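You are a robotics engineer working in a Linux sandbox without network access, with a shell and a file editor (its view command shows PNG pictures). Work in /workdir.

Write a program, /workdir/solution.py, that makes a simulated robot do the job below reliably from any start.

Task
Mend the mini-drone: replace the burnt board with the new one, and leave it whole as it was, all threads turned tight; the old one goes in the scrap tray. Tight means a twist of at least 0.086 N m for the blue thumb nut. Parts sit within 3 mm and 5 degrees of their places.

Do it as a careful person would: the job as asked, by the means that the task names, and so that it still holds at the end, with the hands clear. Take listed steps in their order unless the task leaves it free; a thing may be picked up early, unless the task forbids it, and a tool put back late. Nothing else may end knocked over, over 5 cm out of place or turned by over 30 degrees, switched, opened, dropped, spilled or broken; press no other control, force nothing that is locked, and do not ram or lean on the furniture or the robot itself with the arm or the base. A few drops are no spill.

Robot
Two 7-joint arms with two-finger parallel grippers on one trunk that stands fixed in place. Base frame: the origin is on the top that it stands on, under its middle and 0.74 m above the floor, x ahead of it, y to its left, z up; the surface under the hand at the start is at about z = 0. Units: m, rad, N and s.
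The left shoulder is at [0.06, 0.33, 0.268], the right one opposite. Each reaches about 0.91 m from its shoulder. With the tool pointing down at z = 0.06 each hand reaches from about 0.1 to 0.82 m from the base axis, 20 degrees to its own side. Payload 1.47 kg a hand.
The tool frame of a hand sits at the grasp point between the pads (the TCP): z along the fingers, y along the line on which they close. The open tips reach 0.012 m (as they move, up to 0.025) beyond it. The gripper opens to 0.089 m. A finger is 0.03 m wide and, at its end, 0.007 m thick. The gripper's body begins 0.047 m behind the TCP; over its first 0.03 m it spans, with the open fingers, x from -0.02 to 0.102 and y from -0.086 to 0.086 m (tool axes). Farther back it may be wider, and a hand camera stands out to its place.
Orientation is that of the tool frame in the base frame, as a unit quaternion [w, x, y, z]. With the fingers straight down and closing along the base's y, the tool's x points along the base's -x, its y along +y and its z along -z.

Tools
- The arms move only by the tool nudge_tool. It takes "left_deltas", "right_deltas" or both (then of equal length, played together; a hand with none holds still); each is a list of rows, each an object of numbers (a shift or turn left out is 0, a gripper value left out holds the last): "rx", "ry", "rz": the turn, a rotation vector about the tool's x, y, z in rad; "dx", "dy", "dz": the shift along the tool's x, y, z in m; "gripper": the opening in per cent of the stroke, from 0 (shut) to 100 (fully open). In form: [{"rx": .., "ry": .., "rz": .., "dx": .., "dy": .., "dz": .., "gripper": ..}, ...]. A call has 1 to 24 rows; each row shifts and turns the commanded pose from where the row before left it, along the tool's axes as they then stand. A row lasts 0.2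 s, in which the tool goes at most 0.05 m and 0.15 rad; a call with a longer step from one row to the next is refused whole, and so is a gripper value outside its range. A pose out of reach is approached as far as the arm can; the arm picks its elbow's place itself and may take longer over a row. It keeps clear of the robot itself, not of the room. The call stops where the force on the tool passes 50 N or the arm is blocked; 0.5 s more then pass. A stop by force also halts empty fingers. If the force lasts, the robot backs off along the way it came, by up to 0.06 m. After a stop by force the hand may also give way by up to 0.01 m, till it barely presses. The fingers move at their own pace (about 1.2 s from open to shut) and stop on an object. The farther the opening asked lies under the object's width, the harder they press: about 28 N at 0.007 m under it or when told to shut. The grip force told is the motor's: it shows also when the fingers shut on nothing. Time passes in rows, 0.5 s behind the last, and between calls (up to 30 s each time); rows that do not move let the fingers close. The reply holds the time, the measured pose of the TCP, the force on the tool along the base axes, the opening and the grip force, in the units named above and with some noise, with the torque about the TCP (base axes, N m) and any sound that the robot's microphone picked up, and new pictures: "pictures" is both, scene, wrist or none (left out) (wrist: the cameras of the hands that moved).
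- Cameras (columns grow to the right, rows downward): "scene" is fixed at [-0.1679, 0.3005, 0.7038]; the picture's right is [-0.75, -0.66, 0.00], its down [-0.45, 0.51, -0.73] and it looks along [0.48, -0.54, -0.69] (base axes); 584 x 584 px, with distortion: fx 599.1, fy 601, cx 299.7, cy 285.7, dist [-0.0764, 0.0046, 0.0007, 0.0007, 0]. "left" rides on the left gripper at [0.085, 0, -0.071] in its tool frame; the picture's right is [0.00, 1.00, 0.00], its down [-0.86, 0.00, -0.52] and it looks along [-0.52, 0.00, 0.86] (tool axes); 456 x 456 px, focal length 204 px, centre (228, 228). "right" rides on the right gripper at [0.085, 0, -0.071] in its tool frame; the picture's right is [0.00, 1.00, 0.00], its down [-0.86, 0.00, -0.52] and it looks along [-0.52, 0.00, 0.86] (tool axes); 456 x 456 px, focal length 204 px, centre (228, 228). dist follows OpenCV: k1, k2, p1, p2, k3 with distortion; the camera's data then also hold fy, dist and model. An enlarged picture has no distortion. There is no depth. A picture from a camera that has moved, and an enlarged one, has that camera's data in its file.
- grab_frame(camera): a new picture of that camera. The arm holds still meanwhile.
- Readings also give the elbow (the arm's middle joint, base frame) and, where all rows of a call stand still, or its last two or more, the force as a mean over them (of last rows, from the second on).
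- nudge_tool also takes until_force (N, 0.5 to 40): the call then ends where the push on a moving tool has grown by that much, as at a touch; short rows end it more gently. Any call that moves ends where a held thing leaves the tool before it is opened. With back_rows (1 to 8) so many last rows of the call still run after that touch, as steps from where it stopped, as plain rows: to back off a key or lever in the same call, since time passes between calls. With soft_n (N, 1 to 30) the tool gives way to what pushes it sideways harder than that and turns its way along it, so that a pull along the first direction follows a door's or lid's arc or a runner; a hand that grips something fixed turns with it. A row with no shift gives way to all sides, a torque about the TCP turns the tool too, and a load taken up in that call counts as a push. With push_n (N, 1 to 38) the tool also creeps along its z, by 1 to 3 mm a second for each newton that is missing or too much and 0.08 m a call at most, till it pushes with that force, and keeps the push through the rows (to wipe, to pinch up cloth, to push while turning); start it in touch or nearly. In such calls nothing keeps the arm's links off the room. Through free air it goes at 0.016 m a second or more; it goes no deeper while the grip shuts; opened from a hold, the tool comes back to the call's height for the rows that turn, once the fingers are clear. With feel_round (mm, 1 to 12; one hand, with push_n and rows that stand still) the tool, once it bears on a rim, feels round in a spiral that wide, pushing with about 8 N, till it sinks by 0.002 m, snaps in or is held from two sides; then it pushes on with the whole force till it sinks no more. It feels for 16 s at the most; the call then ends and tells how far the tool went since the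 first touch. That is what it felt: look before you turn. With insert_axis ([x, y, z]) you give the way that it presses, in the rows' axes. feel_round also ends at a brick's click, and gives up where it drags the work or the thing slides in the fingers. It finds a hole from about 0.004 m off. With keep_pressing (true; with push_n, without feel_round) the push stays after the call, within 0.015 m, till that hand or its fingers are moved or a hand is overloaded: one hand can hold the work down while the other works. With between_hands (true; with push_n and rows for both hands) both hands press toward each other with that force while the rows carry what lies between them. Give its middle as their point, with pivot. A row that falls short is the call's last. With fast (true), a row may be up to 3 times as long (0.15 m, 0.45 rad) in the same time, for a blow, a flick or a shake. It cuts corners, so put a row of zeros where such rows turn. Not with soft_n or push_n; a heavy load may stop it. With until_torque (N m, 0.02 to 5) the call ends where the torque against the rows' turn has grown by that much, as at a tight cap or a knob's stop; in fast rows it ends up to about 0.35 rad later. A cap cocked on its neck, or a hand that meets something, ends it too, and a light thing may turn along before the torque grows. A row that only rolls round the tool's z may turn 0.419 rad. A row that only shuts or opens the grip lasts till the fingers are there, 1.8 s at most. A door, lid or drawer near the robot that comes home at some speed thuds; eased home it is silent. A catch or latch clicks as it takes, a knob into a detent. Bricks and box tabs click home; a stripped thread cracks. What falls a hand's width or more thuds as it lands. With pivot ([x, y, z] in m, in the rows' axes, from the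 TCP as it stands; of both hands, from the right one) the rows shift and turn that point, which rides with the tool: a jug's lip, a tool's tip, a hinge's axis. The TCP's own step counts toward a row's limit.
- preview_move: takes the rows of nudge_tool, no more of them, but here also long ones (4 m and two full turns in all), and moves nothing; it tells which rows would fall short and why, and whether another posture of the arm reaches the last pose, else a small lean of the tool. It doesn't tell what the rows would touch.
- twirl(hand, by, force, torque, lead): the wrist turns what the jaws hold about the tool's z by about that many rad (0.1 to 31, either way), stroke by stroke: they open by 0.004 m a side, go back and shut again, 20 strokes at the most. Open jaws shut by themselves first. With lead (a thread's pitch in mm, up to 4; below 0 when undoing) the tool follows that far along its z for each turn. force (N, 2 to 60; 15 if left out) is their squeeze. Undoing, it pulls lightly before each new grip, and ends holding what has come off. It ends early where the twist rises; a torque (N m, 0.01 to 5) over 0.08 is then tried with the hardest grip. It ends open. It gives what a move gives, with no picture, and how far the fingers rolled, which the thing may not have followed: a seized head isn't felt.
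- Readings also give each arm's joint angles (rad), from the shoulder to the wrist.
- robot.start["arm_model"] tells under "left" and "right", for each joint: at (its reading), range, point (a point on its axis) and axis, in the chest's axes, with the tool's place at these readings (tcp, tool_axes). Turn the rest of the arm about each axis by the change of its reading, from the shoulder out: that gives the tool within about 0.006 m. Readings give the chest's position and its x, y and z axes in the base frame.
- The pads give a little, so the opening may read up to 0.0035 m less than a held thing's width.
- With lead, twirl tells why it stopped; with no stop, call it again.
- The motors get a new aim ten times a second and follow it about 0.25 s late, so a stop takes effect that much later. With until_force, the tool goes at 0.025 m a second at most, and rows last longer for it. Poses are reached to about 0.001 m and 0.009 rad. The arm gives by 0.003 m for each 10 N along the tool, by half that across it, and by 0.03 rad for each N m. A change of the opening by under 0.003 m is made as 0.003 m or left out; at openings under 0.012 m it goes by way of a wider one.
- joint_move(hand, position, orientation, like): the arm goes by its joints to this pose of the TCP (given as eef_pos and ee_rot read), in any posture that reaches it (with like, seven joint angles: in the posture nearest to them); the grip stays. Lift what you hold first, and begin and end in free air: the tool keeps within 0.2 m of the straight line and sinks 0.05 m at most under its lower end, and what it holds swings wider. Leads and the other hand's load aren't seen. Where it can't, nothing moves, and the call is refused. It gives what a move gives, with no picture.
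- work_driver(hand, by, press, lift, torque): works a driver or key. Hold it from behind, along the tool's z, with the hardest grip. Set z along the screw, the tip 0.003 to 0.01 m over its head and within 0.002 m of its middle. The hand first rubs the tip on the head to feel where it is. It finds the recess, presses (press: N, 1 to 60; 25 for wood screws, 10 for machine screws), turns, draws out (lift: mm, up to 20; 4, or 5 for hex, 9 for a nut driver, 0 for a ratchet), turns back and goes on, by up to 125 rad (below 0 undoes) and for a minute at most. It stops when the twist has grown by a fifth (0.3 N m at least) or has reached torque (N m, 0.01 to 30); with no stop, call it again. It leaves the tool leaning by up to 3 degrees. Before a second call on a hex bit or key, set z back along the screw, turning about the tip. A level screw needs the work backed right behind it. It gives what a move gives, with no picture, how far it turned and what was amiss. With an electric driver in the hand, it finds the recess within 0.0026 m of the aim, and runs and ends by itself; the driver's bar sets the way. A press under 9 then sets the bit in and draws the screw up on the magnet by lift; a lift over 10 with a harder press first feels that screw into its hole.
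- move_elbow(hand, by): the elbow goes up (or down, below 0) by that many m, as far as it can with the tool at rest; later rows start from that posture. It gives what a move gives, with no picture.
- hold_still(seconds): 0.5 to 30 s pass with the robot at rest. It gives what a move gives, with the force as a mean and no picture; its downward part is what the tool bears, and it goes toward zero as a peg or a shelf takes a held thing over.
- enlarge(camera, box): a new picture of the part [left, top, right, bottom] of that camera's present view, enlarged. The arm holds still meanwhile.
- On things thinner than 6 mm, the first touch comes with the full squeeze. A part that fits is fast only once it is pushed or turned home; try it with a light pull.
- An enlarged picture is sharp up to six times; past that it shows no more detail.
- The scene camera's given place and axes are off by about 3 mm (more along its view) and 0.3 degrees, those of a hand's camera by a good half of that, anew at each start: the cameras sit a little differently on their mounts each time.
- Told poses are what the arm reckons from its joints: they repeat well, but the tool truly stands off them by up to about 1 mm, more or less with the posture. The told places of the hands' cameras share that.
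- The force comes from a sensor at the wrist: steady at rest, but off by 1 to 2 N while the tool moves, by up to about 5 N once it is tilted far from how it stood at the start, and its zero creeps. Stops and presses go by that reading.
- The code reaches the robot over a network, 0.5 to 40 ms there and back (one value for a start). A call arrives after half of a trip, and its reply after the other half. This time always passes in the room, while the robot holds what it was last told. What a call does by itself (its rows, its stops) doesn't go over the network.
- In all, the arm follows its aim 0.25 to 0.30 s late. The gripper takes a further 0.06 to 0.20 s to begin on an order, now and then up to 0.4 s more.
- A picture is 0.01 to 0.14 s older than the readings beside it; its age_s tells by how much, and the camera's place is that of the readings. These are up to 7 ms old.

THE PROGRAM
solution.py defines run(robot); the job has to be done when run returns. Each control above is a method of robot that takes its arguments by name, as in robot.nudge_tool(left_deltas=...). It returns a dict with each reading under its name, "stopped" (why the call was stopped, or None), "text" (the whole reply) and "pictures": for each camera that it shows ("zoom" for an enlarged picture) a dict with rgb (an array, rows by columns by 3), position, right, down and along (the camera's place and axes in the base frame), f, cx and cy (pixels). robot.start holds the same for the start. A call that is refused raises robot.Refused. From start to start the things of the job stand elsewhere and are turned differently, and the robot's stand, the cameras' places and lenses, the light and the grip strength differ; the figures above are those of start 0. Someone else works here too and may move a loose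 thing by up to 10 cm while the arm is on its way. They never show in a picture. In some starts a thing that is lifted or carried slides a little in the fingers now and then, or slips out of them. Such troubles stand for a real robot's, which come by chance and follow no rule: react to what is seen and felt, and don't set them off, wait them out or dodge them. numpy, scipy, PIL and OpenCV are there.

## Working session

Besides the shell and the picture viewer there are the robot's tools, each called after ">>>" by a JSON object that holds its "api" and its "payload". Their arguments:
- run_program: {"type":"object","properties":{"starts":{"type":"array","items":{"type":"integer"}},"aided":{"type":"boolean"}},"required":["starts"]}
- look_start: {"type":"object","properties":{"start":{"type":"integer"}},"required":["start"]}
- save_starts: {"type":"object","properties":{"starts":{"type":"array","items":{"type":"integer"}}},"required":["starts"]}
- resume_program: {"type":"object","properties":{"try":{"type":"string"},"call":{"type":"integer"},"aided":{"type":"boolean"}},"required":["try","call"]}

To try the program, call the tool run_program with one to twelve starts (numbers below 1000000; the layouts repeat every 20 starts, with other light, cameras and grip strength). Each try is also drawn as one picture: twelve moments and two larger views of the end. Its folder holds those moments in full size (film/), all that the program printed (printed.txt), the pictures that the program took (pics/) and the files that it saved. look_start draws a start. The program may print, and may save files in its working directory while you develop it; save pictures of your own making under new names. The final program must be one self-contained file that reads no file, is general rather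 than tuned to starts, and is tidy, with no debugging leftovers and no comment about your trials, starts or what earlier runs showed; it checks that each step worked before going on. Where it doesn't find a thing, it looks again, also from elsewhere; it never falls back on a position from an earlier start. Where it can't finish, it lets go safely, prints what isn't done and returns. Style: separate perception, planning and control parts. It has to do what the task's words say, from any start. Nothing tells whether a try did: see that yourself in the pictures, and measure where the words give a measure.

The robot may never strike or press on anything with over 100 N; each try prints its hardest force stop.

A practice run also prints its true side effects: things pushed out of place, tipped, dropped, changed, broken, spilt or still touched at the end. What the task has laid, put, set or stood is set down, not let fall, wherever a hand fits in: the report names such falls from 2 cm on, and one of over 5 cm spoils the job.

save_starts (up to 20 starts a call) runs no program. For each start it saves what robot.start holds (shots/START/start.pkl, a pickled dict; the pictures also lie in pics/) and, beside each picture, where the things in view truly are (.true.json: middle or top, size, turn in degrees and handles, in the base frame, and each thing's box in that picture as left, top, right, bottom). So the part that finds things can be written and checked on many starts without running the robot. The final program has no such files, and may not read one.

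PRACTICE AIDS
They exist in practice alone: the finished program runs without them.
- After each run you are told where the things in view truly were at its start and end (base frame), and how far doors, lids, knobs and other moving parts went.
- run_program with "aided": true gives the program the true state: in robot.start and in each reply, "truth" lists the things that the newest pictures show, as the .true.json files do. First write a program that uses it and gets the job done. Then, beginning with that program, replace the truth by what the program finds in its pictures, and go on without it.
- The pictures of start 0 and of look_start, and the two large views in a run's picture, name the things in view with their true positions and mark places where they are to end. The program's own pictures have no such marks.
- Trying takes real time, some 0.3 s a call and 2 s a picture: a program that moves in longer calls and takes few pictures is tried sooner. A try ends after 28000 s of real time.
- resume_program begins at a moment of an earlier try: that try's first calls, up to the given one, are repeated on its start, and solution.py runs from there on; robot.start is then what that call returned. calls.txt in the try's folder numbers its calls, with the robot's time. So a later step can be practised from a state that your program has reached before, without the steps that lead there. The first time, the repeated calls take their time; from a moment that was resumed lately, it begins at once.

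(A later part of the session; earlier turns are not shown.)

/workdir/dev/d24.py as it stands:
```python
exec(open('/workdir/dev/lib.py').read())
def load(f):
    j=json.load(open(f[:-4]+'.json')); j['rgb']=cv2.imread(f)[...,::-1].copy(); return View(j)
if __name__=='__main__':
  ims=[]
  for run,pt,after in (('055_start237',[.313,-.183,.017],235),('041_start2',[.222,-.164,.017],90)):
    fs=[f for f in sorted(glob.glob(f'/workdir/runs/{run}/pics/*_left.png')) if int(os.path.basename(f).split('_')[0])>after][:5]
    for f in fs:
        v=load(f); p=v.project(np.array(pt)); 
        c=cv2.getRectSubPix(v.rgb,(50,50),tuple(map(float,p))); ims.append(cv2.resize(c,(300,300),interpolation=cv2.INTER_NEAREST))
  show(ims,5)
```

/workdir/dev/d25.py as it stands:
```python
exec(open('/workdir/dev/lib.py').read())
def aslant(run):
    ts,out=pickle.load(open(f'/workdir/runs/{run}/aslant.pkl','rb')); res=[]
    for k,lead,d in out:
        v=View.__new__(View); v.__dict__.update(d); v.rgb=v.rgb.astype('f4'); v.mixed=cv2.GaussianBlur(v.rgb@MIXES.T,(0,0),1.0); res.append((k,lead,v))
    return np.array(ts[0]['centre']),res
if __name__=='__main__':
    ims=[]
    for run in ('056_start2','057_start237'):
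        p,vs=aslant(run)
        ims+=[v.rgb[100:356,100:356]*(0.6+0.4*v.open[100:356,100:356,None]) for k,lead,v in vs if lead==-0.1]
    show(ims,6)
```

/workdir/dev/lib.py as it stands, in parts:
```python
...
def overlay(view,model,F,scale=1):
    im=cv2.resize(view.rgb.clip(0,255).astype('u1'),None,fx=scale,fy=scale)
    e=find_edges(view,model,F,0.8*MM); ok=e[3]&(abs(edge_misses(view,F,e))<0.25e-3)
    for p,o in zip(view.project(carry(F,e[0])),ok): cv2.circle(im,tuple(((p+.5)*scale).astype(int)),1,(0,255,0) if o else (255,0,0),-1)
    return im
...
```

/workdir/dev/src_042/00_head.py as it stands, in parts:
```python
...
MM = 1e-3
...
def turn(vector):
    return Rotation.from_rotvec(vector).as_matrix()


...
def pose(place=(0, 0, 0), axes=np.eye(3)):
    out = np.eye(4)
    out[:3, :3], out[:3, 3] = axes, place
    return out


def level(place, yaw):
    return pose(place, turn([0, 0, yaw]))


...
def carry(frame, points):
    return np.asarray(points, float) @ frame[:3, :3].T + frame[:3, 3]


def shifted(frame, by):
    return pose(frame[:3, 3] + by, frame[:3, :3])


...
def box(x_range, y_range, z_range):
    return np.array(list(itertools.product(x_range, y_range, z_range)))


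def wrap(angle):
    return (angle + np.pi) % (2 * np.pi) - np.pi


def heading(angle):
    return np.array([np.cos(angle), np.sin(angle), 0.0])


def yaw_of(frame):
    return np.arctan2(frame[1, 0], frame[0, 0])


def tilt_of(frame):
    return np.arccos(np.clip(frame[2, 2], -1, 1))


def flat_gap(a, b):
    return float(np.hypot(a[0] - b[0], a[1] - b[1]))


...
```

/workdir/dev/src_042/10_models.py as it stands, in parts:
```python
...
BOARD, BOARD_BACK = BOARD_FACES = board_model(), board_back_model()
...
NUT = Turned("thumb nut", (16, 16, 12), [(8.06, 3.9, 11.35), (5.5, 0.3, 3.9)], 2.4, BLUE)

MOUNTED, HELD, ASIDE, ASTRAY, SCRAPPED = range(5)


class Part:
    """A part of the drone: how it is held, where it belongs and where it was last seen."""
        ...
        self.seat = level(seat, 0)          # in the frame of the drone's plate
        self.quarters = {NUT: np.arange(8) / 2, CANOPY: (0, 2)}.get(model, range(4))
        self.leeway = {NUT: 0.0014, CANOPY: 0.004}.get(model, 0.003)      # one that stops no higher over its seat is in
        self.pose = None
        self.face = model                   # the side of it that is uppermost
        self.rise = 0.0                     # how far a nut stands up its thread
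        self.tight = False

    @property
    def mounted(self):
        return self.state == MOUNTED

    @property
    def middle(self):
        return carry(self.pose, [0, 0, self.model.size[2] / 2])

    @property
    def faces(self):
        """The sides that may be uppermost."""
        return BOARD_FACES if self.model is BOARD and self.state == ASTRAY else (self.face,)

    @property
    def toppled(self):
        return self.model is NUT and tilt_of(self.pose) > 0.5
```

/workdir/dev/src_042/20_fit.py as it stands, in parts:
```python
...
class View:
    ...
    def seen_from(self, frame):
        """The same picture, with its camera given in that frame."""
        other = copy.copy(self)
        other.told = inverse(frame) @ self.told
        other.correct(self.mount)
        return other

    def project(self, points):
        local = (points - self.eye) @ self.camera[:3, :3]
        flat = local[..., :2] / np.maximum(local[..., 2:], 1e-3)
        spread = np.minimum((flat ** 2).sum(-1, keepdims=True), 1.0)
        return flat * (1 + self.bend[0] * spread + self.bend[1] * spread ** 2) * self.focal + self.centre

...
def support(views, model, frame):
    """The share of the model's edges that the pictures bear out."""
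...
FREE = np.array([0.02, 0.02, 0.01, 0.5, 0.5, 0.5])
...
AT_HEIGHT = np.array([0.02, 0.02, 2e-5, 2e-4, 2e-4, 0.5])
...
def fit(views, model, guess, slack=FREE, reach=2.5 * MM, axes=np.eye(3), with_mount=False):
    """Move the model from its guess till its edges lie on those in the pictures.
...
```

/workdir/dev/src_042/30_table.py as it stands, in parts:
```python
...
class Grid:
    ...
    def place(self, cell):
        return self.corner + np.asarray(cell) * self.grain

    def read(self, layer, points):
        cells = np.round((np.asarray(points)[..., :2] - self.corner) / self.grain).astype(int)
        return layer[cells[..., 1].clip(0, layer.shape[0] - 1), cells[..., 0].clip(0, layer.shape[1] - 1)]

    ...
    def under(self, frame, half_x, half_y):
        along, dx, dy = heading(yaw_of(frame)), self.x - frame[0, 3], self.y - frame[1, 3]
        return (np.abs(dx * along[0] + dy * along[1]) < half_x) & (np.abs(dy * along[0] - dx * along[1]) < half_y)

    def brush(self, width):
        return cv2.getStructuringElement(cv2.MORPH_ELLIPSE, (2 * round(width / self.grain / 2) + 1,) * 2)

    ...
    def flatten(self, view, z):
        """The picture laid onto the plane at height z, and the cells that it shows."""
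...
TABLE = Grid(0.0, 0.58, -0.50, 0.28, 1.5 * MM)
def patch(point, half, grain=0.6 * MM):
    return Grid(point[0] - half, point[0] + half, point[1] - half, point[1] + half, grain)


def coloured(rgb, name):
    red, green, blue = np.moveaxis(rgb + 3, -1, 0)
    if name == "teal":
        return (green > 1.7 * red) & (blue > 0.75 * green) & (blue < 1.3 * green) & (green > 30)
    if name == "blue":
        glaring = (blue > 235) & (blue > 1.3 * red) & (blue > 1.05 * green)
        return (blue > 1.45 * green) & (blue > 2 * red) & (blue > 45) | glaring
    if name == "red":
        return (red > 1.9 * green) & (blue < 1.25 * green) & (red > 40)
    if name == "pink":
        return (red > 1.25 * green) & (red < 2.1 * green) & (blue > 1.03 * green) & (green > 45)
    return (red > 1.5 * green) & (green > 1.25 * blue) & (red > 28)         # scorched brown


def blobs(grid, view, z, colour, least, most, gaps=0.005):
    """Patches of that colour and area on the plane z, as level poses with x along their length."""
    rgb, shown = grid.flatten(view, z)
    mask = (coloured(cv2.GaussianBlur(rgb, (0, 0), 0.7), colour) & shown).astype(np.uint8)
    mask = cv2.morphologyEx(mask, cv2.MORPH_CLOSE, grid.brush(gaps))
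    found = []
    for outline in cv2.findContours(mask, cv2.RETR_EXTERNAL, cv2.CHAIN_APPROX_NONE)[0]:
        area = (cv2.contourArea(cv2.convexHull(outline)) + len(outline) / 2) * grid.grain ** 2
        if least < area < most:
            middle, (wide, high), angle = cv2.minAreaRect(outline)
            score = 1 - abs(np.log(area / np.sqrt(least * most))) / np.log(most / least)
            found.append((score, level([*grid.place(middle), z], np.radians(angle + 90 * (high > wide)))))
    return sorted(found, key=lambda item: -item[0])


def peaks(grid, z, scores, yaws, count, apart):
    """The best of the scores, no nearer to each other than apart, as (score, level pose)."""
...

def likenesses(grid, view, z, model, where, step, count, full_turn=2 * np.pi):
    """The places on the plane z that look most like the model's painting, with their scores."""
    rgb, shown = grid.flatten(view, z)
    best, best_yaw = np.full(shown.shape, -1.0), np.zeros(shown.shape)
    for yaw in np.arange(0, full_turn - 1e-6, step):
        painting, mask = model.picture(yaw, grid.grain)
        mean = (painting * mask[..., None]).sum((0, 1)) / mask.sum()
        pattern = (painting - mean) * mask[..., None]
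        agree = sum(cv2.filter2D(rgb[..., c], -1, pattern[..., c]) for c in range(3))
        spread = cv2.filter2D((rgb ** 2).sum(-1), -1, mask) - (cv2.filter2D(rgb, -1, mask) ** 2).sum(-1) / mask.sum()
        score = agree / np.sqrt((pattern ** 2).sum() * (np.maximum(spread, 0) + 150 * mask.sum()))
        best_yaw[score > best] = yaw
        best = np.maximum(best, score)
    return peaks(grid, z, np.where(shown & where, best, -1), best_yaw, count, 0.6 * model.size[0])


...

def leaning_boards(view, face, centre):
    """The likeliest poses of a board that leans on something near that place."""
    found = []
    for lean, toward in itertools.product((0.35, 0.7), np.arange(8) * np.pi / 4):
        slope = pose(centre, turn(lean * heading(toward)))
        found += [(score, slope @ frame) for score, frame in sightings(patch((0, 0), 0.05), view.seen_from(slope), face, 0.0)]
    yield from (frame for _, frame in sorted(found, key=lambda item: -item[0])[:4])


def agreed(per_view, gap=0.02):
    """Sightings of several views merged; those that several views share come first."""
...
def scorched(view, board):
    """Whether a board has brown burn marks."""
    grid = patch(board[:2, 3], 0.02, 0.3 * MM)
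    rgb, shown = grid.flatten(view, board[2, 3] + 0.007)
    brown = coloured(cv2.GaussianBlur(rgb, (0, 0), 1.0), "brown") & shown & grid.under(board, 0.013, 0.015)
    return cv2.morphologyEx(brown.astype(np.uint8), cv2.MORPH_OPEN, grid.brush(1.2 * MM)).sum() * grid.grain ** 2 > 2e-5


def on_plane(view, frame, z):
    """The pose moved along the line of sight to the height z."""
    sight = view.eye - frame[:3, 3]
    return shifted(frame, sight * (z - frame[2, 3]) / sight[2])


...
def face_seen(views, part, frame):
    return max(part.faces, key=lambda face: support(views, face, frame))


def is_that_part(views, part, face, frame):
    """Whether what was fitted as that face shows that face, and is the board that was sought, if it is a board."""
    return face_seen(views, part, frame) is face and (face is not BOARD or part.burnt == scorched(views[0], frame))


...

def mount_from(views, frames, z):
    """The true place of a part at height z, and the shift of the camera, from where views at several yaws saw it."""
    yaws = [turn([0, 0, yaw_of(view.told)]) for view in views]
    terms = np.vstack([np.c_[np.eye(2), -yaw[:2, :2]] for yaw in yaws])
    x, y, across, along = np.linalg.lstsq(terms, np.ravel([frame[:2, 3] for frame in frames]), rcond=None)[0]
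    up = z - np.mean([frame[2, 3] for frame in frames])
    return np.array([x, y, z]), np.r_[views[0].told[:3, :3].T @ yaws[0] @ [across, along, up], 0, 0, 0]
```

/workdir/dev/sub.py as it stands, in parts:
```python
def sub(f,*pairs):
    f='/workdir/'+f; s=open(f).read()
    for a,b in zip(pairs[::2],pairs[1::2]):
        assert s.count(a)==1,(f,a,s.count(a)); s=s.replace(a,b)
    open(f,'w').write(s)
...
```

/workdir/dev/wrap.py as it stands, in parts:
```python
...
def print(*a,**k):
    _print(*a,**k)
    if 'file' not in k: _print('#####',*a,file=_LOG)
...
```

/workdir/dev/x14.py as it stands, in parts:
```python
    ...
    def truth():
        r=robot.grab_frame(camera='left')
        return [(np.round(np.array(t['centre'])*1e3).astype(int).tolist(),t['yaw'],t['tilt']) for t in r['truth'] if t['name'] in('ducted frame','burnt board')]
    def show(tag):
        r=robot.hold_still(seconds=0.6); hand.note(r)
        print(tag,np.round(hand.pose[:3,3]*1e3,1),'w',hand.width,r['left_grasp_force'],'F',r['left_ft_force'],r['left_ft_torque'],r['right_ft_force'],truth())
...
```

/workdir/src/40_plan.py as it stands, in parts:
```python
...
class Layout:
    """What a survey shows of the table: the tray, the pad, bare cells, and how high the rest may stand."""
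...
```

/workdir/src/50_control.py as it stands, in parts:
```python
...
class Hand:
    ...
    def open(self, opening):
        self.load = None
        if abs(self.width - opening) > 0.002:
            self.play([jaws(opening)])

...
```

View /workdir/view/a.png

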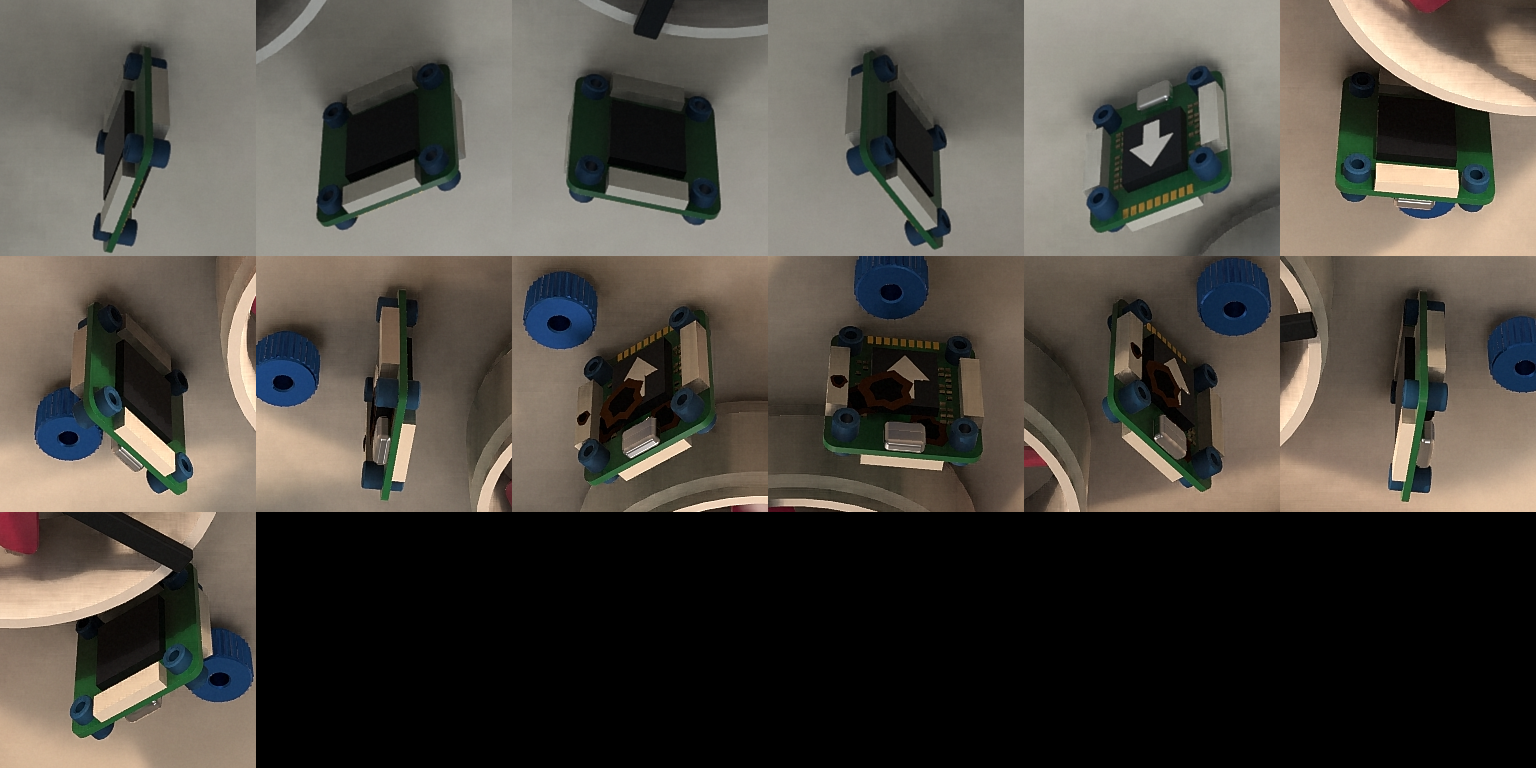

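```bash
cd /workdir/dev && cat > ed.py <<'E'
from sub import *
sub('src/10_models.py',
'''    @property
    def faces(self):''','''    @property
    def corners(self):
        x, y, z = self.model.size
        return box((-x / 2, x / 2), (-y / 2, y / 2), (0, z))

    @property
    def faces(self):''',
'''        return self.model is NUT and tilt_of(self.pose) > 0.5
''','''        return tilt_of(self.pose) > {NUT: 0.5, BOARD: STEEP}.get(self.model, np.pi)

    @property
    def face_down(self):
        """Whether it has to be turned over."""
        return self.face is BOARD_BACK and not self.burnt
''',
'''MOUNTED, HELD, ASIDE, ASTRAY, SCRAPPED = range(5)
''','''MOUNTED, HELD, ASIDE, ASTRAY, SCRAPPED = range(5)
STEEP = 0.95              # a board that is tilted more stands on its edge
''')
sub('src/30_table.py',
'''    if name == "red":''','''    if name == "green or blue":
        return np.maximum(green, blue) > 1.4 * red + 4
    if name == "red":''',
'''def likenesses(''','''def board_colours(grid, view, z, where, count):
    """Places on the plane z that have some of a board's green and blue, however it lies or stands."""
    rgb, shown = grid.flatten(view, z)
    spot = cv2.getGaussianKernel(len(grid.brush(0.06)), 0.015 / grid.grain)
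    share = cv2.sepFilter2D((coloured(rgb, "green or blue") & shown & where).astype(np.float32), -1, spot, spot)
    found = peaks(grid, z, share, np.zeros(share.shape), count, 0.045)
    return [(min(15 * score, 0.7 + score), frame) for score, frame in found if score > 0.015]


def likenesses(''',
'''def leaning_boards(view, face, centre):
    """The likeliest poses of a board that leans on something near that place."""
    found = []
    for lean, toward in itertools.product((0.35, 0.7), np.arange(8) * np.pi / 4):
        slope = pose(centre, turn(lean * heading(toward)))
''','''def leaning_boards(view, face, centre, leans=(0.35, 0.7), ways=np.arange(8) * np.pi / 4):
    """The likeliest poses of a board that leans near that place, its face toward one of these ways."""
    found = []
    for lean, toward in itertools.product(leans, ways):
        slope = pose(centre, turn(lean * heading(toward + np.pi / 2)))
''',
'''    grid = patch(board[:2, 3], 0.02, 0.3 * MM)
    rgb, shown = grid.flatten(view, board[2, 3] + 0.007)
    brown = coloured(cv2.GaussianBlur(rgb, (0, 0), 1.0), "brown") & shown & grid.under(board, 0.013, 0.015)
''','''    grid = patch((0, 0), 0.02, 0.3 * MM)
    rgb, shown = grid.flatten(view.seen_from(board), 0.007)
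    brown = coloured(cv2.GaussianBlur(rgb, (0, 0), 1.0), "brown") & shown & grid.under(np.eye(4), 0.013, 0.015)
''',
'''def mount_from(''','''def recognise_on_edge(views, part, place, grounds):
    """The pose of a board that stands on its edge near that place, by the face that slanted pictures show, or None."""
    sight = views[0].eye - place
    ways = np.arctan2(sight[1], sight[0]) + np.radians(np.arange(-40, 41, 20))
    best = None, 0.55
    for face in part.faces:
        for start, ground in itertools.product(leaning_boards(views[0], face, place, (1.15, np.pi / 2), ways), grounds):
            start = on_plane(views[0], start, start[2, 3] + ground - carry(start, part.corners)[:, 2].min())
            frame, share = fit(views, face, fit(views[:1], face, start, AT_HEIGHT)[0])
            if share > best[1] and tilt_of(frame) > STEEP and is_that_part(views, part, face, frame):
                best = frame, share
    return best[0]


def mount_from(''')
E
python ed.py && cd .. && cat > dev/d26.py <<'E'
exec(open('/workdir/dev/d25.py').read().split("if __name__")[0])
import time
from multiprocessing import Pool
cv2.setNumThreads(1)
def job(a):
    run,k,burnt=a
    p,vs=aslant(run); vv=[v for lead in (-0.1,-0.05) for kk,l,v in vs if kk==k and l==lead]
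    if len(vv)<2: return f'{run} {k} -'
    part=Part('b',BOARD,burnt=burnt,state=ASTRAY); t=time.time()
    F=recognise_on_edge(vv,part,p+np.array([0.006,-0.005,0]),[0.0])
    if F is None: return f'{run} {k} {burnt} None {time.time()-t:.1f}'
    part.pose=F; face=face_seen(vv,part,F)
    return f'{run} {k} {burnt} {"front" if face is BOARD else "back"} mid {(part.middle-p)*1e3} n {F[:3,2]} sup {[[round(support([v],f,F),2) for v in vv] for f in BOARD_FACES]} {time.time()-t:.1f}'
with Pool(os.cpu_count()) as P_:
    for r in P_.map(job,[(run,k,b) for run,b in (('056_start2',False),('057_start237',True)) for k in range(8)]): print(r)
E
nproc; python dev/d26.py
```

```text
2
056_start2 0 -
056_start2 1 -
056_start2 2 False None 8.3
056_start2 3 False None 8.5
056_start2 4 False None 8.6
056_start2 5 False None 8.5
056_start2 6 -
056_start2 7 False front mid [ 3.05 -1.73 -0.69] n [-1.    0.08  0.  ] sup [[np.float64(0.83), np.float64(0.78)], [np.float64(0.53), np.float64(0.45)]] 8.6
057_start237 0 True None 8.7
057_start237 1 True None 9.2
057_start237 2 True None 9.0
057_start237 3 True None 9.0
057_start237 4 True front mid [-0.27 -0.41  1.04] n [1.   0.07 0.  ] sup [[np.float64(0.65), np.float64(0.6)], [np.float64(0.42), np.float64(0.42)]] 9.3
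057_start237 5 True None 9.1
057_start237 6 -
057_start237 7 True None 9.1
```

```bash
cd /workdir && cat > dev/d27.py <<'E'
exec(open('/workdir/dev/d25.py').read().split("if __name__")[0])
ims=[]; truth={}
for run,b,k0 in (('056_start2',False,7),('057_start237',True,4)):
    p,vs=aslant(run); pair=lambda k:[v for lead in (-0.1,-0.05) for kk,l,v in vs if kk==k and l==lead]
    part=Part('b',BOARD,burnt=b,state=ASTRAY)
    F=recognise_on_edge(pair(k0),part,p,[0.0]); B=F@pose([0,0,0.009],turn([np.pi,0,0]))@level([0,0,0],np.pi/2)
    for k in range(8):
        vv=pair(k)
        if len(vv)<2: continue
        face,T=(BOARD,F) if (vv[0].eye-p)@F[:3,2]>0 else (BOARD_BACK,B)
        s=vv[0].eye-p; ang=np.degrees(wrap(np.arctan2(s[1],s[0])-np.arctan2(T[1,2],T[0,2])))
        if abs(ang)>60: continue
        best=max((fit(vv,face,shifted(T,d*MM*np.array(o)),FREE,3*MM) for o in ([0,0,0],[1,0,0],[-1,0,0],[0,1,0],[0,-1,0]) for d in (3,)),key=lambda x:x[1])
        G=best[0]; truth[run,k]=(face is BOARD,G)
        sc=[max([(round(float(s),2),(f[:2,3]*1e3).round().tolist(),round(np.degrees(yaw_of(f)))) for s,f in likenesses(patch((0,0),0.03),v.seen_from(G),0.007,face,True,np.radians(10),1)]) for v in vv]
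        print(run,k,'front' if face is BOARD else 'back',round(ang),round(best[1],2),[round(float(support([v],face,G)),2) for v in vv],sc,G[:3,2])
        ims.append(overlay(vv[0],face,G,2)[200:712,200:712]); ims.append(patch((0,0),0.025,0.2e-3).flatten(vv[0].seen_from(G),0.007)[0])
pickle.dump(truth,open('dev/edge_truth.pkl','wb'))
show([cv2.resize(i,(300,300)) for i in ims],6)
E
python dev/d27.py
```

```text
056_start2 3 back -29 0.17 [0.2, 0.13] [(0.76, [1.0, -6.0], 0), (0.72, [1.0, -5.0], 0)] [ 0.99 -0.1  -0.08]
056_start2 4 back 16 0.2 [0.22, 0.18] [(0.76, [-1.0, -7.0], 180), (0.73, [0.0, -5.0], 0)] [ 0.99 -0.05 -0.1 ]
056_start2 7 front -29 0.81 [0.83, 0.78] [(0.86, [-1.0, -1.0], 0), (0.84, [-1.0, -1.0], 0)] [-1.    0.08  0.  ]
057_start237 0 back 7 0.4 [0.39, 0.41] [(0.75, [-2.0, -1.0], 170), (0.71, [0.0, -2.0], 0)] [-1.   -0.08 -0.01]
057_start237 1 back 52 0.36 [0.4, 0.31] [(0.61, [1.0, -2.0], 10), (0.62, [-2.0, -4.0], 0)] [-1.   -0.08 -0.  ]
057_start237 3 front -38 0.45 [0.58, 0.32] [(0.7, [1.0, 1.0], 0), (0.68, [2.0, 1.0], 0)] [ 1.    0.07 -0.01]
057_start237 4 front 7 0.63 [0.65, 0.6] [(0.72, [1.0, 0.0], 0), (0.7, [1.0, 0.0], 0)] [1.   0.07 0.  ]
057_start237 5 front 52 0.41 [0.51, 0.31] [(0.67, [2.0, -2.0], 0), (0.66, [2.0, -1.0], 0)] [1.   0.08 0.  ]
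057_start237 7 back -38 0.37 [0.39, 0.35] [(0.86, [1.0, -2.0], 180), (0.65, [1.0, -3.0], 0)] [-1.   -0.07 -0.  ]
```

View /workdir/view/a.png

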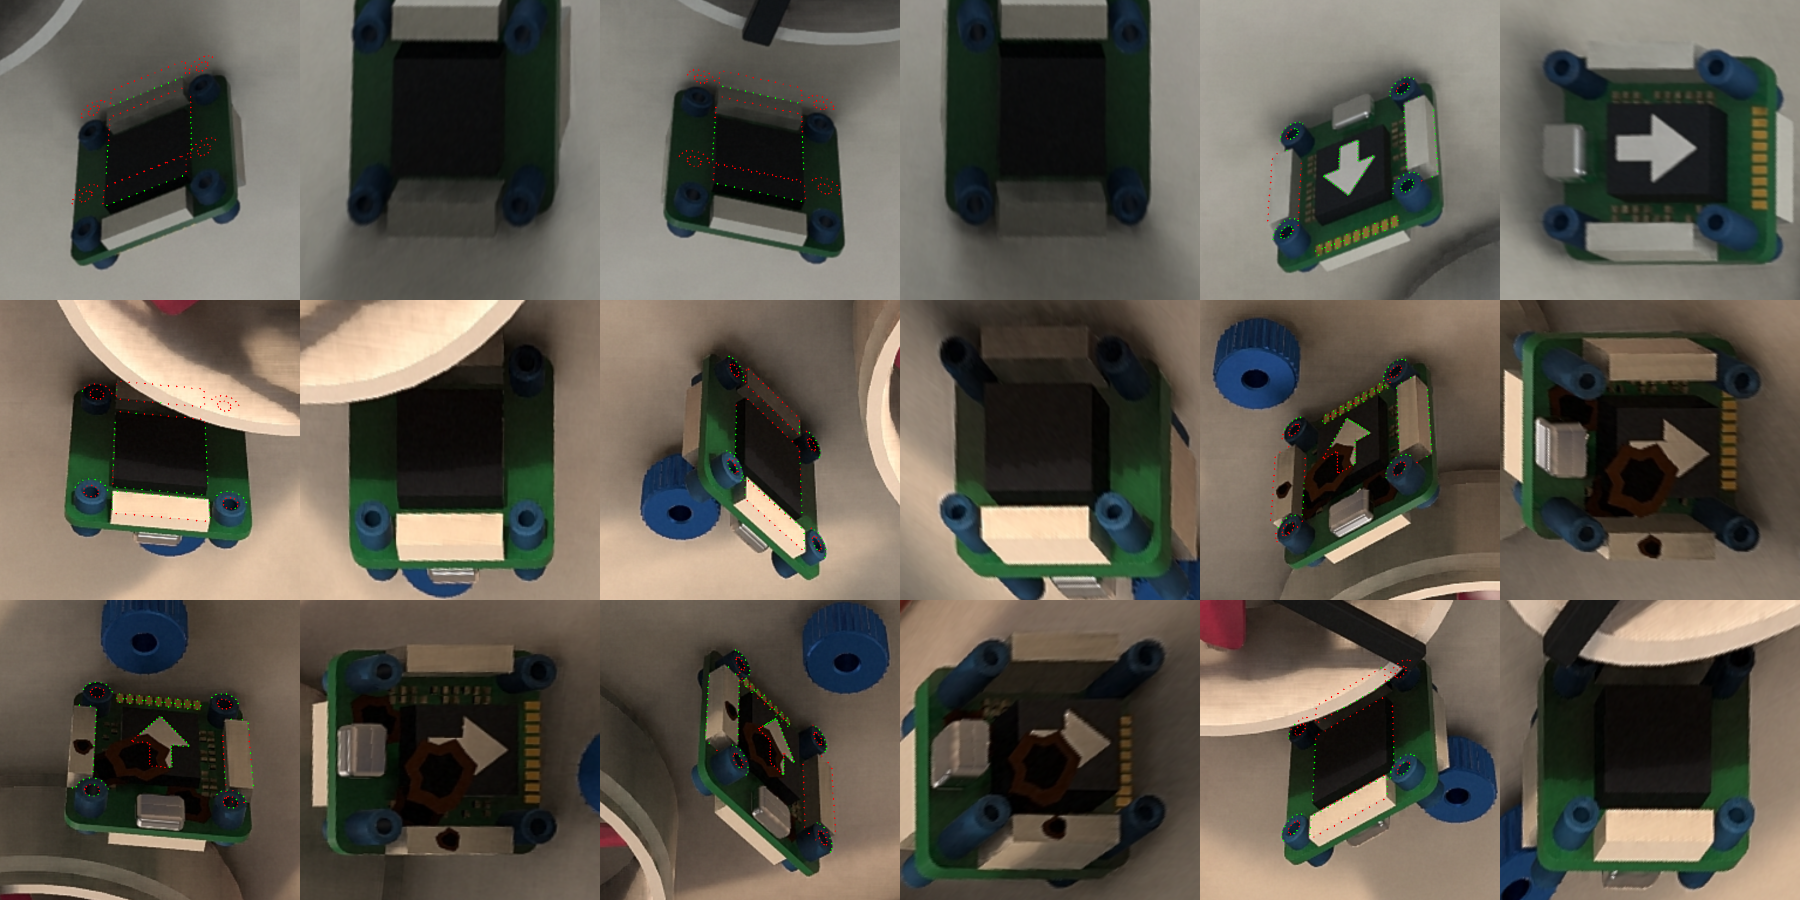

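```bash
cd /workdir && cp dev/src_042/*.py src/ && cd dev && cat > ed.py <<'E'
from sub import *
sub('src/10_models.py',
'''    @property
    def faces(self):''','''    @property
    def corners(self):
        x, y, z = self.model.size
        return box((-x / 2, x / 2), (-y / 2, y / 2), (0, z))

    @property
    def faces(self):''',
'''    @property
    def toppled(self):
        return self.model is NUT and tilt_of(self.pose) > 0.5
''','''    @property
    def face_down(self):
        """Whether it has to be turned over."""
        return self.face is BOARD_BACK and not self.burnt

    @property
    def toppled(self):
        """Whether it is a nut that doesn't stand, or a board that does."""
        return tilt_of(self.pose) > {NUT: 0.5, BOARD: 1.1}.get(self.model, np.pi)
''')
sub('src/30_table.py',
'''    if name == "red":''','''    if name == "green or blue":
        return np.maximum(green, blue) > 1.4 * red + 4
    if name == "red":''',
'''def blobs(grid, view, z, colour, least, most, gaps=0.005):
    """Patches of that colour and area on the plane z, as level poses with x along their length."""
''','''def blobs(grid, view, z, colour, least, most, gaps=0.005, slender=1.0):
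    """Patches of that colour, area and least ratio of length to width on the plane z, as poses with x along them."""
''',
'''        if least < area < most:
            middle, (wide, high), angle = cv2.minAreaRect(outline)
''','''        middle, (wide, high), angle = cv2.minAreaRect(outline)
        if least < area < most and max(wide, high) >= slender * min(wide, high):
''',
'''def likenesses(''','''def board_colours(grid, view, z, where, count):
    """Places on the plane z that have some of a board's green and blue, however it lies or stands."""
    rgb, shown = grid.flatten(view, z)
    share = cv2.GaussianBlur((coloured(rgb, "green or blue") & shown & where).astype(np.float32), (0, 0), 0.015 / grid.grain)
    return [(min(15 * score, 0.7 + score), frame)
            for score, frame in peaks(grid, z, share, np.zeros(share.shape), count, 0.045) if score > 0.015]


def likenesses(''',
'''def mount_from(''','''def board_on_edge(views, guess):
    """The pose of a board that stands on its edge near the guess, or None.

    From above it is a strip of green and blue. Which side is its face can't be seen: it is taken to be the
    one that looks against the guess's x.
    """
    half = BOARD.size[0] / 2
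    grid = patch(guess[:2, 3], 0.06)
    for _, strip in blobs(grid, views[0], half, "green or blue", 0.0003, 0.0009, gaps=0.008, slender=1.35):
        for _, other in blobs(grid, views[1], half, "green or blue", 0.0003, 0.002, gaps=0.008):
            gap, middle = min(((flat_gap(*ends), np.mean(ends, axis=0)) for ends in (
                [on_plane(view, frame, z)[:3, 3] for view, frame in zip(views, (strip, other))]
                for z in half + np.arange(-5, 35) * MM)), key=lambda item: item[0])
            if gap < 0.003:
                yaw = yaw_of(guess) + wrap(2 * (yaw_of(strip) - yaw_of(guess)) + np.pi) / 2
                return level(middle, yaw) @ pose(axes=turn([0, -1.55, 0])) @ pose(BOARD.size * [0, 0, -0.5])
    return None


def mount_from(''')
E
python ed.py && cd .. && ls shots | head -30 | tr '\n' ' '; ls shots/0 shots/0/pics; head -c 600 shots/0/pics/*scene*.true.json; grep -n "fit board" runs/041_start2/log.txt | head -3; sed -n '/^78 /,/^92 /p' runs/041_start2/log.txt | grep -v "fit " | cut -c1-160
```

```text
0 1 10 11 12 13 14 15 16 17 18 19 2 3 4 5 6 7 8 9 shots/0:
pics
start.pkl

shots/0/pics:
000_left.json
000_left.png
000_left.true.json
000_right.json
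000_right.png
000_right.true.json
000_scene.json
000_scene.png
000_scene.true.json
{"time_s": 0.0, "things": [{"name": "ducted frame", "centre": [0.204, -0.113, 0.03], "size": [0.19, 0.19, 0.06], "yaw": -78.0, "tilt": 0, "foot_top_z": [0.0, 0.061], "box": [216, 309, 372, 442]}, {"name": "new board", "centre": [0.353, -0.087, 0.005], "size": [0.034, 0.034, 0.009], "yaw": 112.0, "tilt": 0, "foot_top_z": [0.0, 0.009], "box": [201, 324, 229, 345]}, {"name": "drone canopy", "centre": [0.205, -0.113, 0.043], "size": [0.045, 0.084, 0.02], "yaw": -78.0, "tilt": 0, "foot_top_z": [0.033, 0.053], "box": [264, 334, 326, 383]}, {"name": "blue thumb nut", "centre": [0.174, -0.119, 0.059],137:    fit board 1 from [176.2 -166.3 2.0] y-60.0 t0.0 to [175.9 -166.3 2.0] y-64.2 t0.0 0.79 
138:    fit board 2 from [175.9 -166.3 2.0] y-64.2 t0.0 to [175.8 -166.2 -0.2] y-64.3 t0.3 0.92 
152:    fit board 1 from [175.8 -166.2 0.0] y-64.3 t0.0 to [175.9 -166.2 -0.0] y-64.2 t0.0 0.96 
78 grab_frame {'camera': 'left'}
      truth ducted frame [0.352, -0.105, 0.03] -82.0 0 [0.0, 0.061]
      truth new board [0.222, -0.164, 0.017] 86.0 90 [0.0, 0.034]
      truth drone canopy [0.353, -0.105, 0.043] -82.0 0 [0.033, 0.053]
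      truth blue thumb nut [0.322, -0.109, 0.059] -82.0 0 [0.053, 0.065]
      truth blue thumb nut [0.384, -0.1, 0.059] -82.0 0 [0.053, 0.065]
      truth burnt board [0.353, -0.105, 0.038] -82.0 0 [0.033, 0.042]
#####   laid tipped -34.0 [([222.0, -164.0, 17.0], 86.0, 90)] 78
##### done flip 78
79 move_ 0  {'hand': 'left', 'by': 0.2} t=113.8 [0.158, -0.1587, 0.043] q7 2.635 [1.5, 0.6, 0.3, 2.0, -1.3, 1.3, 2.6] E [0.0541, 0.1152, 0.4739] w 0.0464 F [-0.
80 preview 5 fall short: row 2, 3, 4, 5 (row 2: the arm would meet the other arm; short by 0.001 m and 0.332 rad; another posture of the arm reaches the last po
81 preview 6 ok
82 nudge 21   t=118.5 [0.1799, -0.1183, 0.1145] q7 0.489 E [0.0939, 0.243, 0.551] w 0.0464 F [0.7, 0.2, -0.23] T [-0.03, 0.12, 0.01] 
    go [-0.7, 0.2, 0.0, -0.2, 0.1, 0.0]
83 enlarge {'camera': 'left', 'box': [163, 75, 289, 201]}
      truth ducted frame [0.352, -0.105, 0.03] -82.0 0 [0.0, 0.061]
      truth new board [0.222, -0.164, 0.017] 86.0 90 [0.0, 0.034]
      truth drone canopy [0.353, -0.105, 0.043] -82.0 0 [0.033, 0.053]
      truth blue thumb nut [0.322, -0.109, 0.059] -82.0 0 [0.053, 0.065]
      truth blue thumb nut [0.384, -0.1, 0.059] -82.0 0 [0.053, 0.065]
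      truth burnt board [0.353, -0.105, 0.038] -82.0 0 [0.033, 0.042]
84 nudge 7   t=120.5 [0.2197, -0.1637, 0.1147] q7 0.464 w 0.0464 F [0.6, 0.02, -0.12] T [-0.03, 0.06, 0.01] 
    go [-0.1, 0.2, 0.2, -0.0, 0.1, 0.0]
85 enlarge {'camera': 'left', 'box': [174, 153, 280, 259]}
      truth ducted frame [0.352, -0.105, 0.03] -82.0 0 [0.0, 0.061]
      truth new board [0.222, -0.164, 0.017] 86.0 90 [0.0, 0.034]
      truth drone canopy [0.353, -0.105, 0.043] -82.0 0 [0.033, 0.053]
      truth blue thumb nut [0.322, -0.109, 0.059] -82.0 0 [0.053, 0.065]
      truth blue thumb nut [0.384, -0.1, 0.059] -82.0 0 [0.053, 0.065]
      truth burnt board [0.353, -0.105, 0.038] -82.0 0 [0.033, 0.042]
86 nudge 1 [100]  t=136.2 [0.2197, -0.1638, 0.1146] q7 0.464 w 0.0884 F [0.34, 0.18, -0.2] T [-0.03, 0.05, 0.0] 
87 nudge 13   t=139.4 [0.2999, -0.0495, 0.3305] q7 -0.579 E [0.067, 0.309, 0.5651] w 0.0884 F [0.35, 0.25, 0.06] T [-0.02, 0.07, 0.0] 
    go [-0.1, 0.5, 0.5, -0.0, 0.1, 0.1]
88 grab_frame {'camera': 'left'}
      truth ducted frame [0.352, -0.105, 0.03] -82.0 0 [0.0, 0.061]
      truth new board [0.222, -0.164, 0.017] 86.0 90 [0.0, 0.034]
      truth drone canopy [0.353, -0.105, 0.043] -82.0 0 [0.033, 0.053]
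      truth blue thumb nut [0.322, -0.109, 0.059] -82.0 0 [0.053, 0.065]
      truth blue thumb nut [0.384, -0.1, 0.059] -82.0 0 [0.053, 0.065]
      truth burnt board [0.353, -0.105, 0.038] -82.0 0 [0.033, 0.042]
89 nudge 16   t=143.2 [0.3301, -0.0803, 0.3305] q7 0.993 E [0.0969, 0.277, 0.559] w 0.0884 F [0.43, -0.03, -0.02] T [-0.01, 0.1, 0.01] 
    go [0.1, -0.3, 0.5, 0.0, -0.1, 0.1]
90 grab_frame {'camera': 'left'}
      truth ducted frame [0.352, -0.105, 0.03] -82.0 0 [0.0, 0.061]
      truth new board [0.222, -0.164, 0.017] 86.0 90 [0.0, 0.034]
      truth drone canopy [0.353, -0.105, 0.043] -82.0 0 [0.033, 0.053]
      truth blue thumb nut [0.322, -0.109, 0.059] -82.0 0 [0.053, 0.065]
      truth blue thumb nut [0.384, -0.1, 0.059] -82.0 0 [0.053, 0.065]
      truth burnt board [0.353, -0.105, 0.038] -82.0 0 [0.033, 0.042]
    survey ('[352.5 -102.5 33.0] y-172.5 t0.0', '[227.6 -300.6 12.0] y87.1 t0.0', '[230.6 60.0 8.0] y93.9 t0.0')
    candidates [[300.0, -118.0, 33.0], [219.0, -164.0, 2.0], [368.0, -153.0, 33.0], [354.0, -49.0, 33.0]]
91 preview 4 ok
92 nudge 11   t=151.6 [0.24, -0.1179, 0.148] q7 1.227 w 0.0884 F [0.56, -0.07, -0.27] T [-0.04, 0.09, 0.0] 
```

```bash
cd /workdir && cat > dev/d28.py <<'E'
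exec(open('/workdir/dev/d24.py').read().split("if __name__")[0])
run='041_start2'; p=np.array([.222,-.164,.017]); ims=[]
fs=[f for f in sorted(glob.glob(f'/workdir/runs/{run}/pics/*_zoom.png'),key=lambda x:int(os.path.basename(x).split('_')[0]))]
vs=[load(f) for f in fs]; idx=[i for i,v in enumerate(vs) if int(os.path.basename(fs[i])[:3])>90 and np.all(np.abs(v.project(p)-228)<120)]
for i in idx:
    if i+1 in idx and (i-1 not in idx or (i-idx[0])%2==0):
        F=board_on_edge(vs[i:i+2],level([.22,-.16,0],0.3))
        print(fs[i][-12:],None if F is None else ((carry(F,[0,0,.0045])-p)*1e3,F[:3,2]))
        for v in vs[i:i+2]:
            g=patch(p,0.04,0.6e-3); rgb=g.flatten(v,0.017)[0]; m=coloured(cv2.GaussianBlur(rgb,(0,0),0.7),'green or blue'); ims+=[cv2.resize(np.hstack([rgb,rgb*0.5+m[...,None]*np.array([120,0,0])]),(500,250))]
p,vv=aslant=None,None
exec(open('/workdir/dev/d25.py').read().split("if __name__")[0])
p,vv=aslant('057_start237')
for k,lead,v in vv:
    if lead==-0.05 and k in(0,2,3,4):
        g=patch(p,0.04,0.6e-3); rgb=g.flatten(v,0.017)[0]; m=coloured(cv2.GaussianBlur(rgb,(0,0),0.7),'green or blue'); ims+=[cv2.resize(np.hstack([rgb,rgb*0.5+m[...,None]*np.array([120,0,0])]),(500,250))]
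show(ims[:4]+ims[-4:],2)
E
python dev/d28.py
cat > dev/d29.py <<'E'
exec(open('/workdir/dev/d24.py').read().split("if __name__")[0])
runs=sorted(r for p in ('025','026','027','042','055') for r in glob.glob(f'/workdir/runs/{p}_*'))
for r in runs:
    s=int(r.split('start')[1])%20
    th={t['name']:t for f in glob.glob(f'/workdir/shots/{s}/pics/*.true.json') for t in json.load(open(f))['things']}
    if 'new board' not in th: print(r,'no truth'); continue
    fs=[f for f in sorted(glob.glob(r+'/pics/*_left.png'),key=lambda x:int(os.path.basename(x).split('_')[0])) if '/000_' not in f]
    vs=[load(f) for f in fs]; vs=[v for v in vs if v.eye[2]>0.39][:2]
    d=th['ducted frame']; drone=level(d['centre'],np.radians(d['yaw']+90)); lay=Layout(vs,drone)
    where=(lay.depth<0.02)&~TABLE.under(drone,0.07,0.045)
    found=agreed([board_colours(TABLE,v,0.005,where,4) for v in vs])
    p=th['new board']['centre']; rank=[i for i,(q,f) in enumerate(found) if flat_gap(f[:2,3],p)<0.015]
    print(os.path.basename(r),rank,[(round(float(q),2),(f[:2,3]*1e3).round().astype(int).tolist()) for q,f in found[:4]],len(found))
E
python dev/d29.py
```

```text
101_zoom.png None
119_zoom.png None
150_zoom.png None
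171_zoom.png None
181_zoom.png None
217_zoom.png None
243_zoom.png None
253_zoom.png None
287_zoom.png None
025_start20 [] [(1.57, [393, 222]), (0.52, [321, 210]), (0.34, [321, 265])] 3
025_start21 [] [(1.04, [105, -191]), (0.83, [315, 228]), (0.81, [316, 167]), (0.78, [393, 170])] 6
025_start22 [0] [(1.07, [174, -168]), (0.87, [315, 225]), (0.82, [393, 228])] 3
/workdir/runs/025_start23 no truth
025_start24 [] [(1.44, [264, 161]), (1.37, [261, 223]), (0.95, [111, -162]), (0.26, [123, -119])] 4
025_start25 [0] [(1.54, [459, -168]), (0.82, [135, -176]), (0.77, [442, 166]), (0.69, [446, 229])] 6
025_start26 [] [(0.84, [320, 219]), (0.78, [393, 222]), (0.76, [162, -104])] 3
025_start27 [] [(1.28, [444, 222]), (0.79, [372, 217]), (0.48, [370, 278])] 3
025_start28 [] [(0.8, [315, 222]), (0.76, [393, 225])] 2
025_start29 [1] [(1.37, [446, 157]), (0.55, [256, -7]), (0.47, [448, 220])] 3
025_start30 [] [(0.83, [314, 214]), (0.79, [171, -137]), (0.78, [390, 223])] 3
025_start31 [] [(0.88, [314, 223]), (0.83, [393, 226]), (0.36, [195, -113])] 3
026_start32 [2] [(0.83, [316, 278]), (0.81, [393, 222]), (0.8, [224, 61]), (0.76, [318, 208])] 4
026_start33 [3] [(1.04, [112, -134]), (0.85, [315, 222]), (0.79, [393, 226]), (0.76, [270, 142])] 5
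026_start34 [4] [(1.03, [322, 199]), (0.86, [393, 228]), (0.83, [296, -174]), (0.79, [321, 267])] 6
026_start35 [6] [(0.96, [135, -170]), (0.8, [369, 222]), (0.79, [448, 169]), (0.77, [369, 163])] 7
026_start36 [] [(0.83, [316, 278]), (0.79, [392, 226]), (0.77, [318, 208])] 3
026_start37 [0] [(1.06, [168, 70]), (0.94, [112, -138]), (0.83, [446, 220]), (0.81, [369, 216])] 5
026_start38 [0] [(1.24, [143, -8]), (0.85, [315, 219]), (0.78, [392, 225])] 3
026_start39 [] [(0.78, [392, 223]), (0.77, [320, -172]), (0.76, [320, 278]), (0.6, [274, -170])] 5
026_start41 [0] [(1.58, [261, 20]), (0.9, [108, -192]), (0.85, [316, 222]), (0.82, [318, 161])] 6
026_start44 [] [(0.94, [111, -158]), (0.79, [262, 161]), (0.37, [336, 167])] 3
026_start49 [6] [(0.92, [134, -184]), (0.83, [446, 166]), (0.82, [370, 158]), (0.81, [369, 222])] 7
026_start64 [] [(0.91, [112, -159]), (0.82, [264, 160]), (0.82, [261, 222]), (0.49, [336, 164])] 5
027_start100 [] [(1.39, [393, 223]), (0.79, [320, 211]), (0.65, [318, 278])] 3
027_start101 [6] [(0.98, [106, -194]), (0.84, [316, 223]), (0.81, [318, 161]), (0.79, [392, 166])] 7
027_start102 [1] [(0.8, [315, 217]), (0.79, [174, -162]), (0.76, [392, 223])] 3
/workdir/runs/027_start103 no truth
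027_start104 [] [(0.98, [111, -155]), (0.28, [340, 232]), (0.28, [340, 172]), (0.28, [114, -110])] 5
027_start105 [0] [(1.6, [459, -170]), (0.82, [136, -165]), (0.82, [370, 226]), (0.8, [450, 164])] 6
027_start106 [] [(0.89, [316, 214]), (0.82, [390, 222]), (0.78, [162, -105])] 3
027_start107 [] [(1.18, [444, 222]), (0.79, [372, 205]), (0.77, [370, 278])] 3
027_start108 [] [(1.14, [321, 220]), (0.72, [392, 222])] 2
027_start109 [] [(0.93, [134, -180]), (0.8, [448, 166]), (0.79, [370, 223]), (0.78, [372, 164])] 6
027_start110 [3] [(0.84, [171, -138]), (0.83, [312, 219]), (0.79, [392, 228]), (0.76, [105, 67])] 4
027_start111 [] [(0.83, [314, 217]), (0.58, [388, 225]), (0.32, [309, 278])] 3
042_start214 [] [(0.79, [392, 225]), (0.77, [320, 278]), (0.46, [321, 207])] 3
042_start215 [1] [(1.26, [452, 169]), (0.9, [405, -111]), (0.43, [375, 145]), (0.41, [206, -202])] 5
042_start216 [] [(0.82, [316, 219]), (0.78, [393, 225]), (0.77, [168, -126])] 3
042_start217 [1] [(1.58, [447, 220]), (0.75, [166, 66])] 2
042_start218 [3] [(1.13, [394, 228]), (0.76, [321, 213]), (0.76, [321, 278]), (0.31, [141, -11])] 4
042_start219 [0] [(1.33, [314, 31]), (0.87, [318, 219]), (0.84, [394, 223])] 3
042_start220 [] [(0.92, [129, -126]), (0.84, [315, 220]), (0.81, [393, 223])] 3
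042_start221 [0] [(1.67, [262, 25]), (0.79, [396, 167]), (0.77, [398, 231]), (0.72, [324, 208])] 6
042_start222 [0] [(1.66, [174, -167]), (0.84, [318, 217]), (0.78, [392, 222])] 3
/workdir/runs/042_start223 no truth
042_start224 [] [(0.79, [267, 278]), (0.75, [339, 164]), (0.75, [267, 217]), (0.62, [267, 157])] 5
042_start225 [0] [(1.65, [462, -172]), (0.84, [447, 166]), (0.8, [136, -172]), (0.8, [372, 222])] 6
055_start226 [2] [(1.61, [393, 225]), (0.85, [324, 205]), (0.5, [368, -113])] 3
055_start227 [3] [(0.81, [448, 225]), (0.78, [372, 208]), (0.52, [372, 267]), (0.47, [388, 56])] 4
055_start228 [2] [(1.56, [315, 210]), (1.2, [315, 278]), (0.81, [143, 20]), (0.7, [390, 223])] 5
055_start229 [6] [(0.97, [132, -182]), (0.85, [444, 166]), (0.8, [368, 222]), (0.79, [369, 160])] 7
055_start230 [0] [(1.12, [105, 66]), (0.85, [315, 217]), (0.82, [390, 225]), (0.8, [173, -137])] 4
055_start231 [] [(0.85, [316, 222]), (0.78, [393, 226]), (0.28, [195, -111])] 3
055_start232 [3, 4] [(1.16, [392, 225]), (1.1, [316, 219]), (0.79, [154, -125]), (0.4, [232, 60])] 5
055_start233 [1] [(1.34, [393, 216]), (0.29, [274, 143])] 2
055_start234 [] [(0.87, [316, 219]), (0.81, [393, 225])] 2
055_start235 [3] [(0.9, [136, -170]), (0.82, [447, 167]), (0.77, [450, 229]), (0.6, [399, -113])] 5
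055_start236 [] [(1.12, [321, 210]), (1.07, [390, 223]), (0.84, [320, 278])] 3
055_start237 [1] [(1.58, [448, 217]), (0.67, [166, 70])] 2
```

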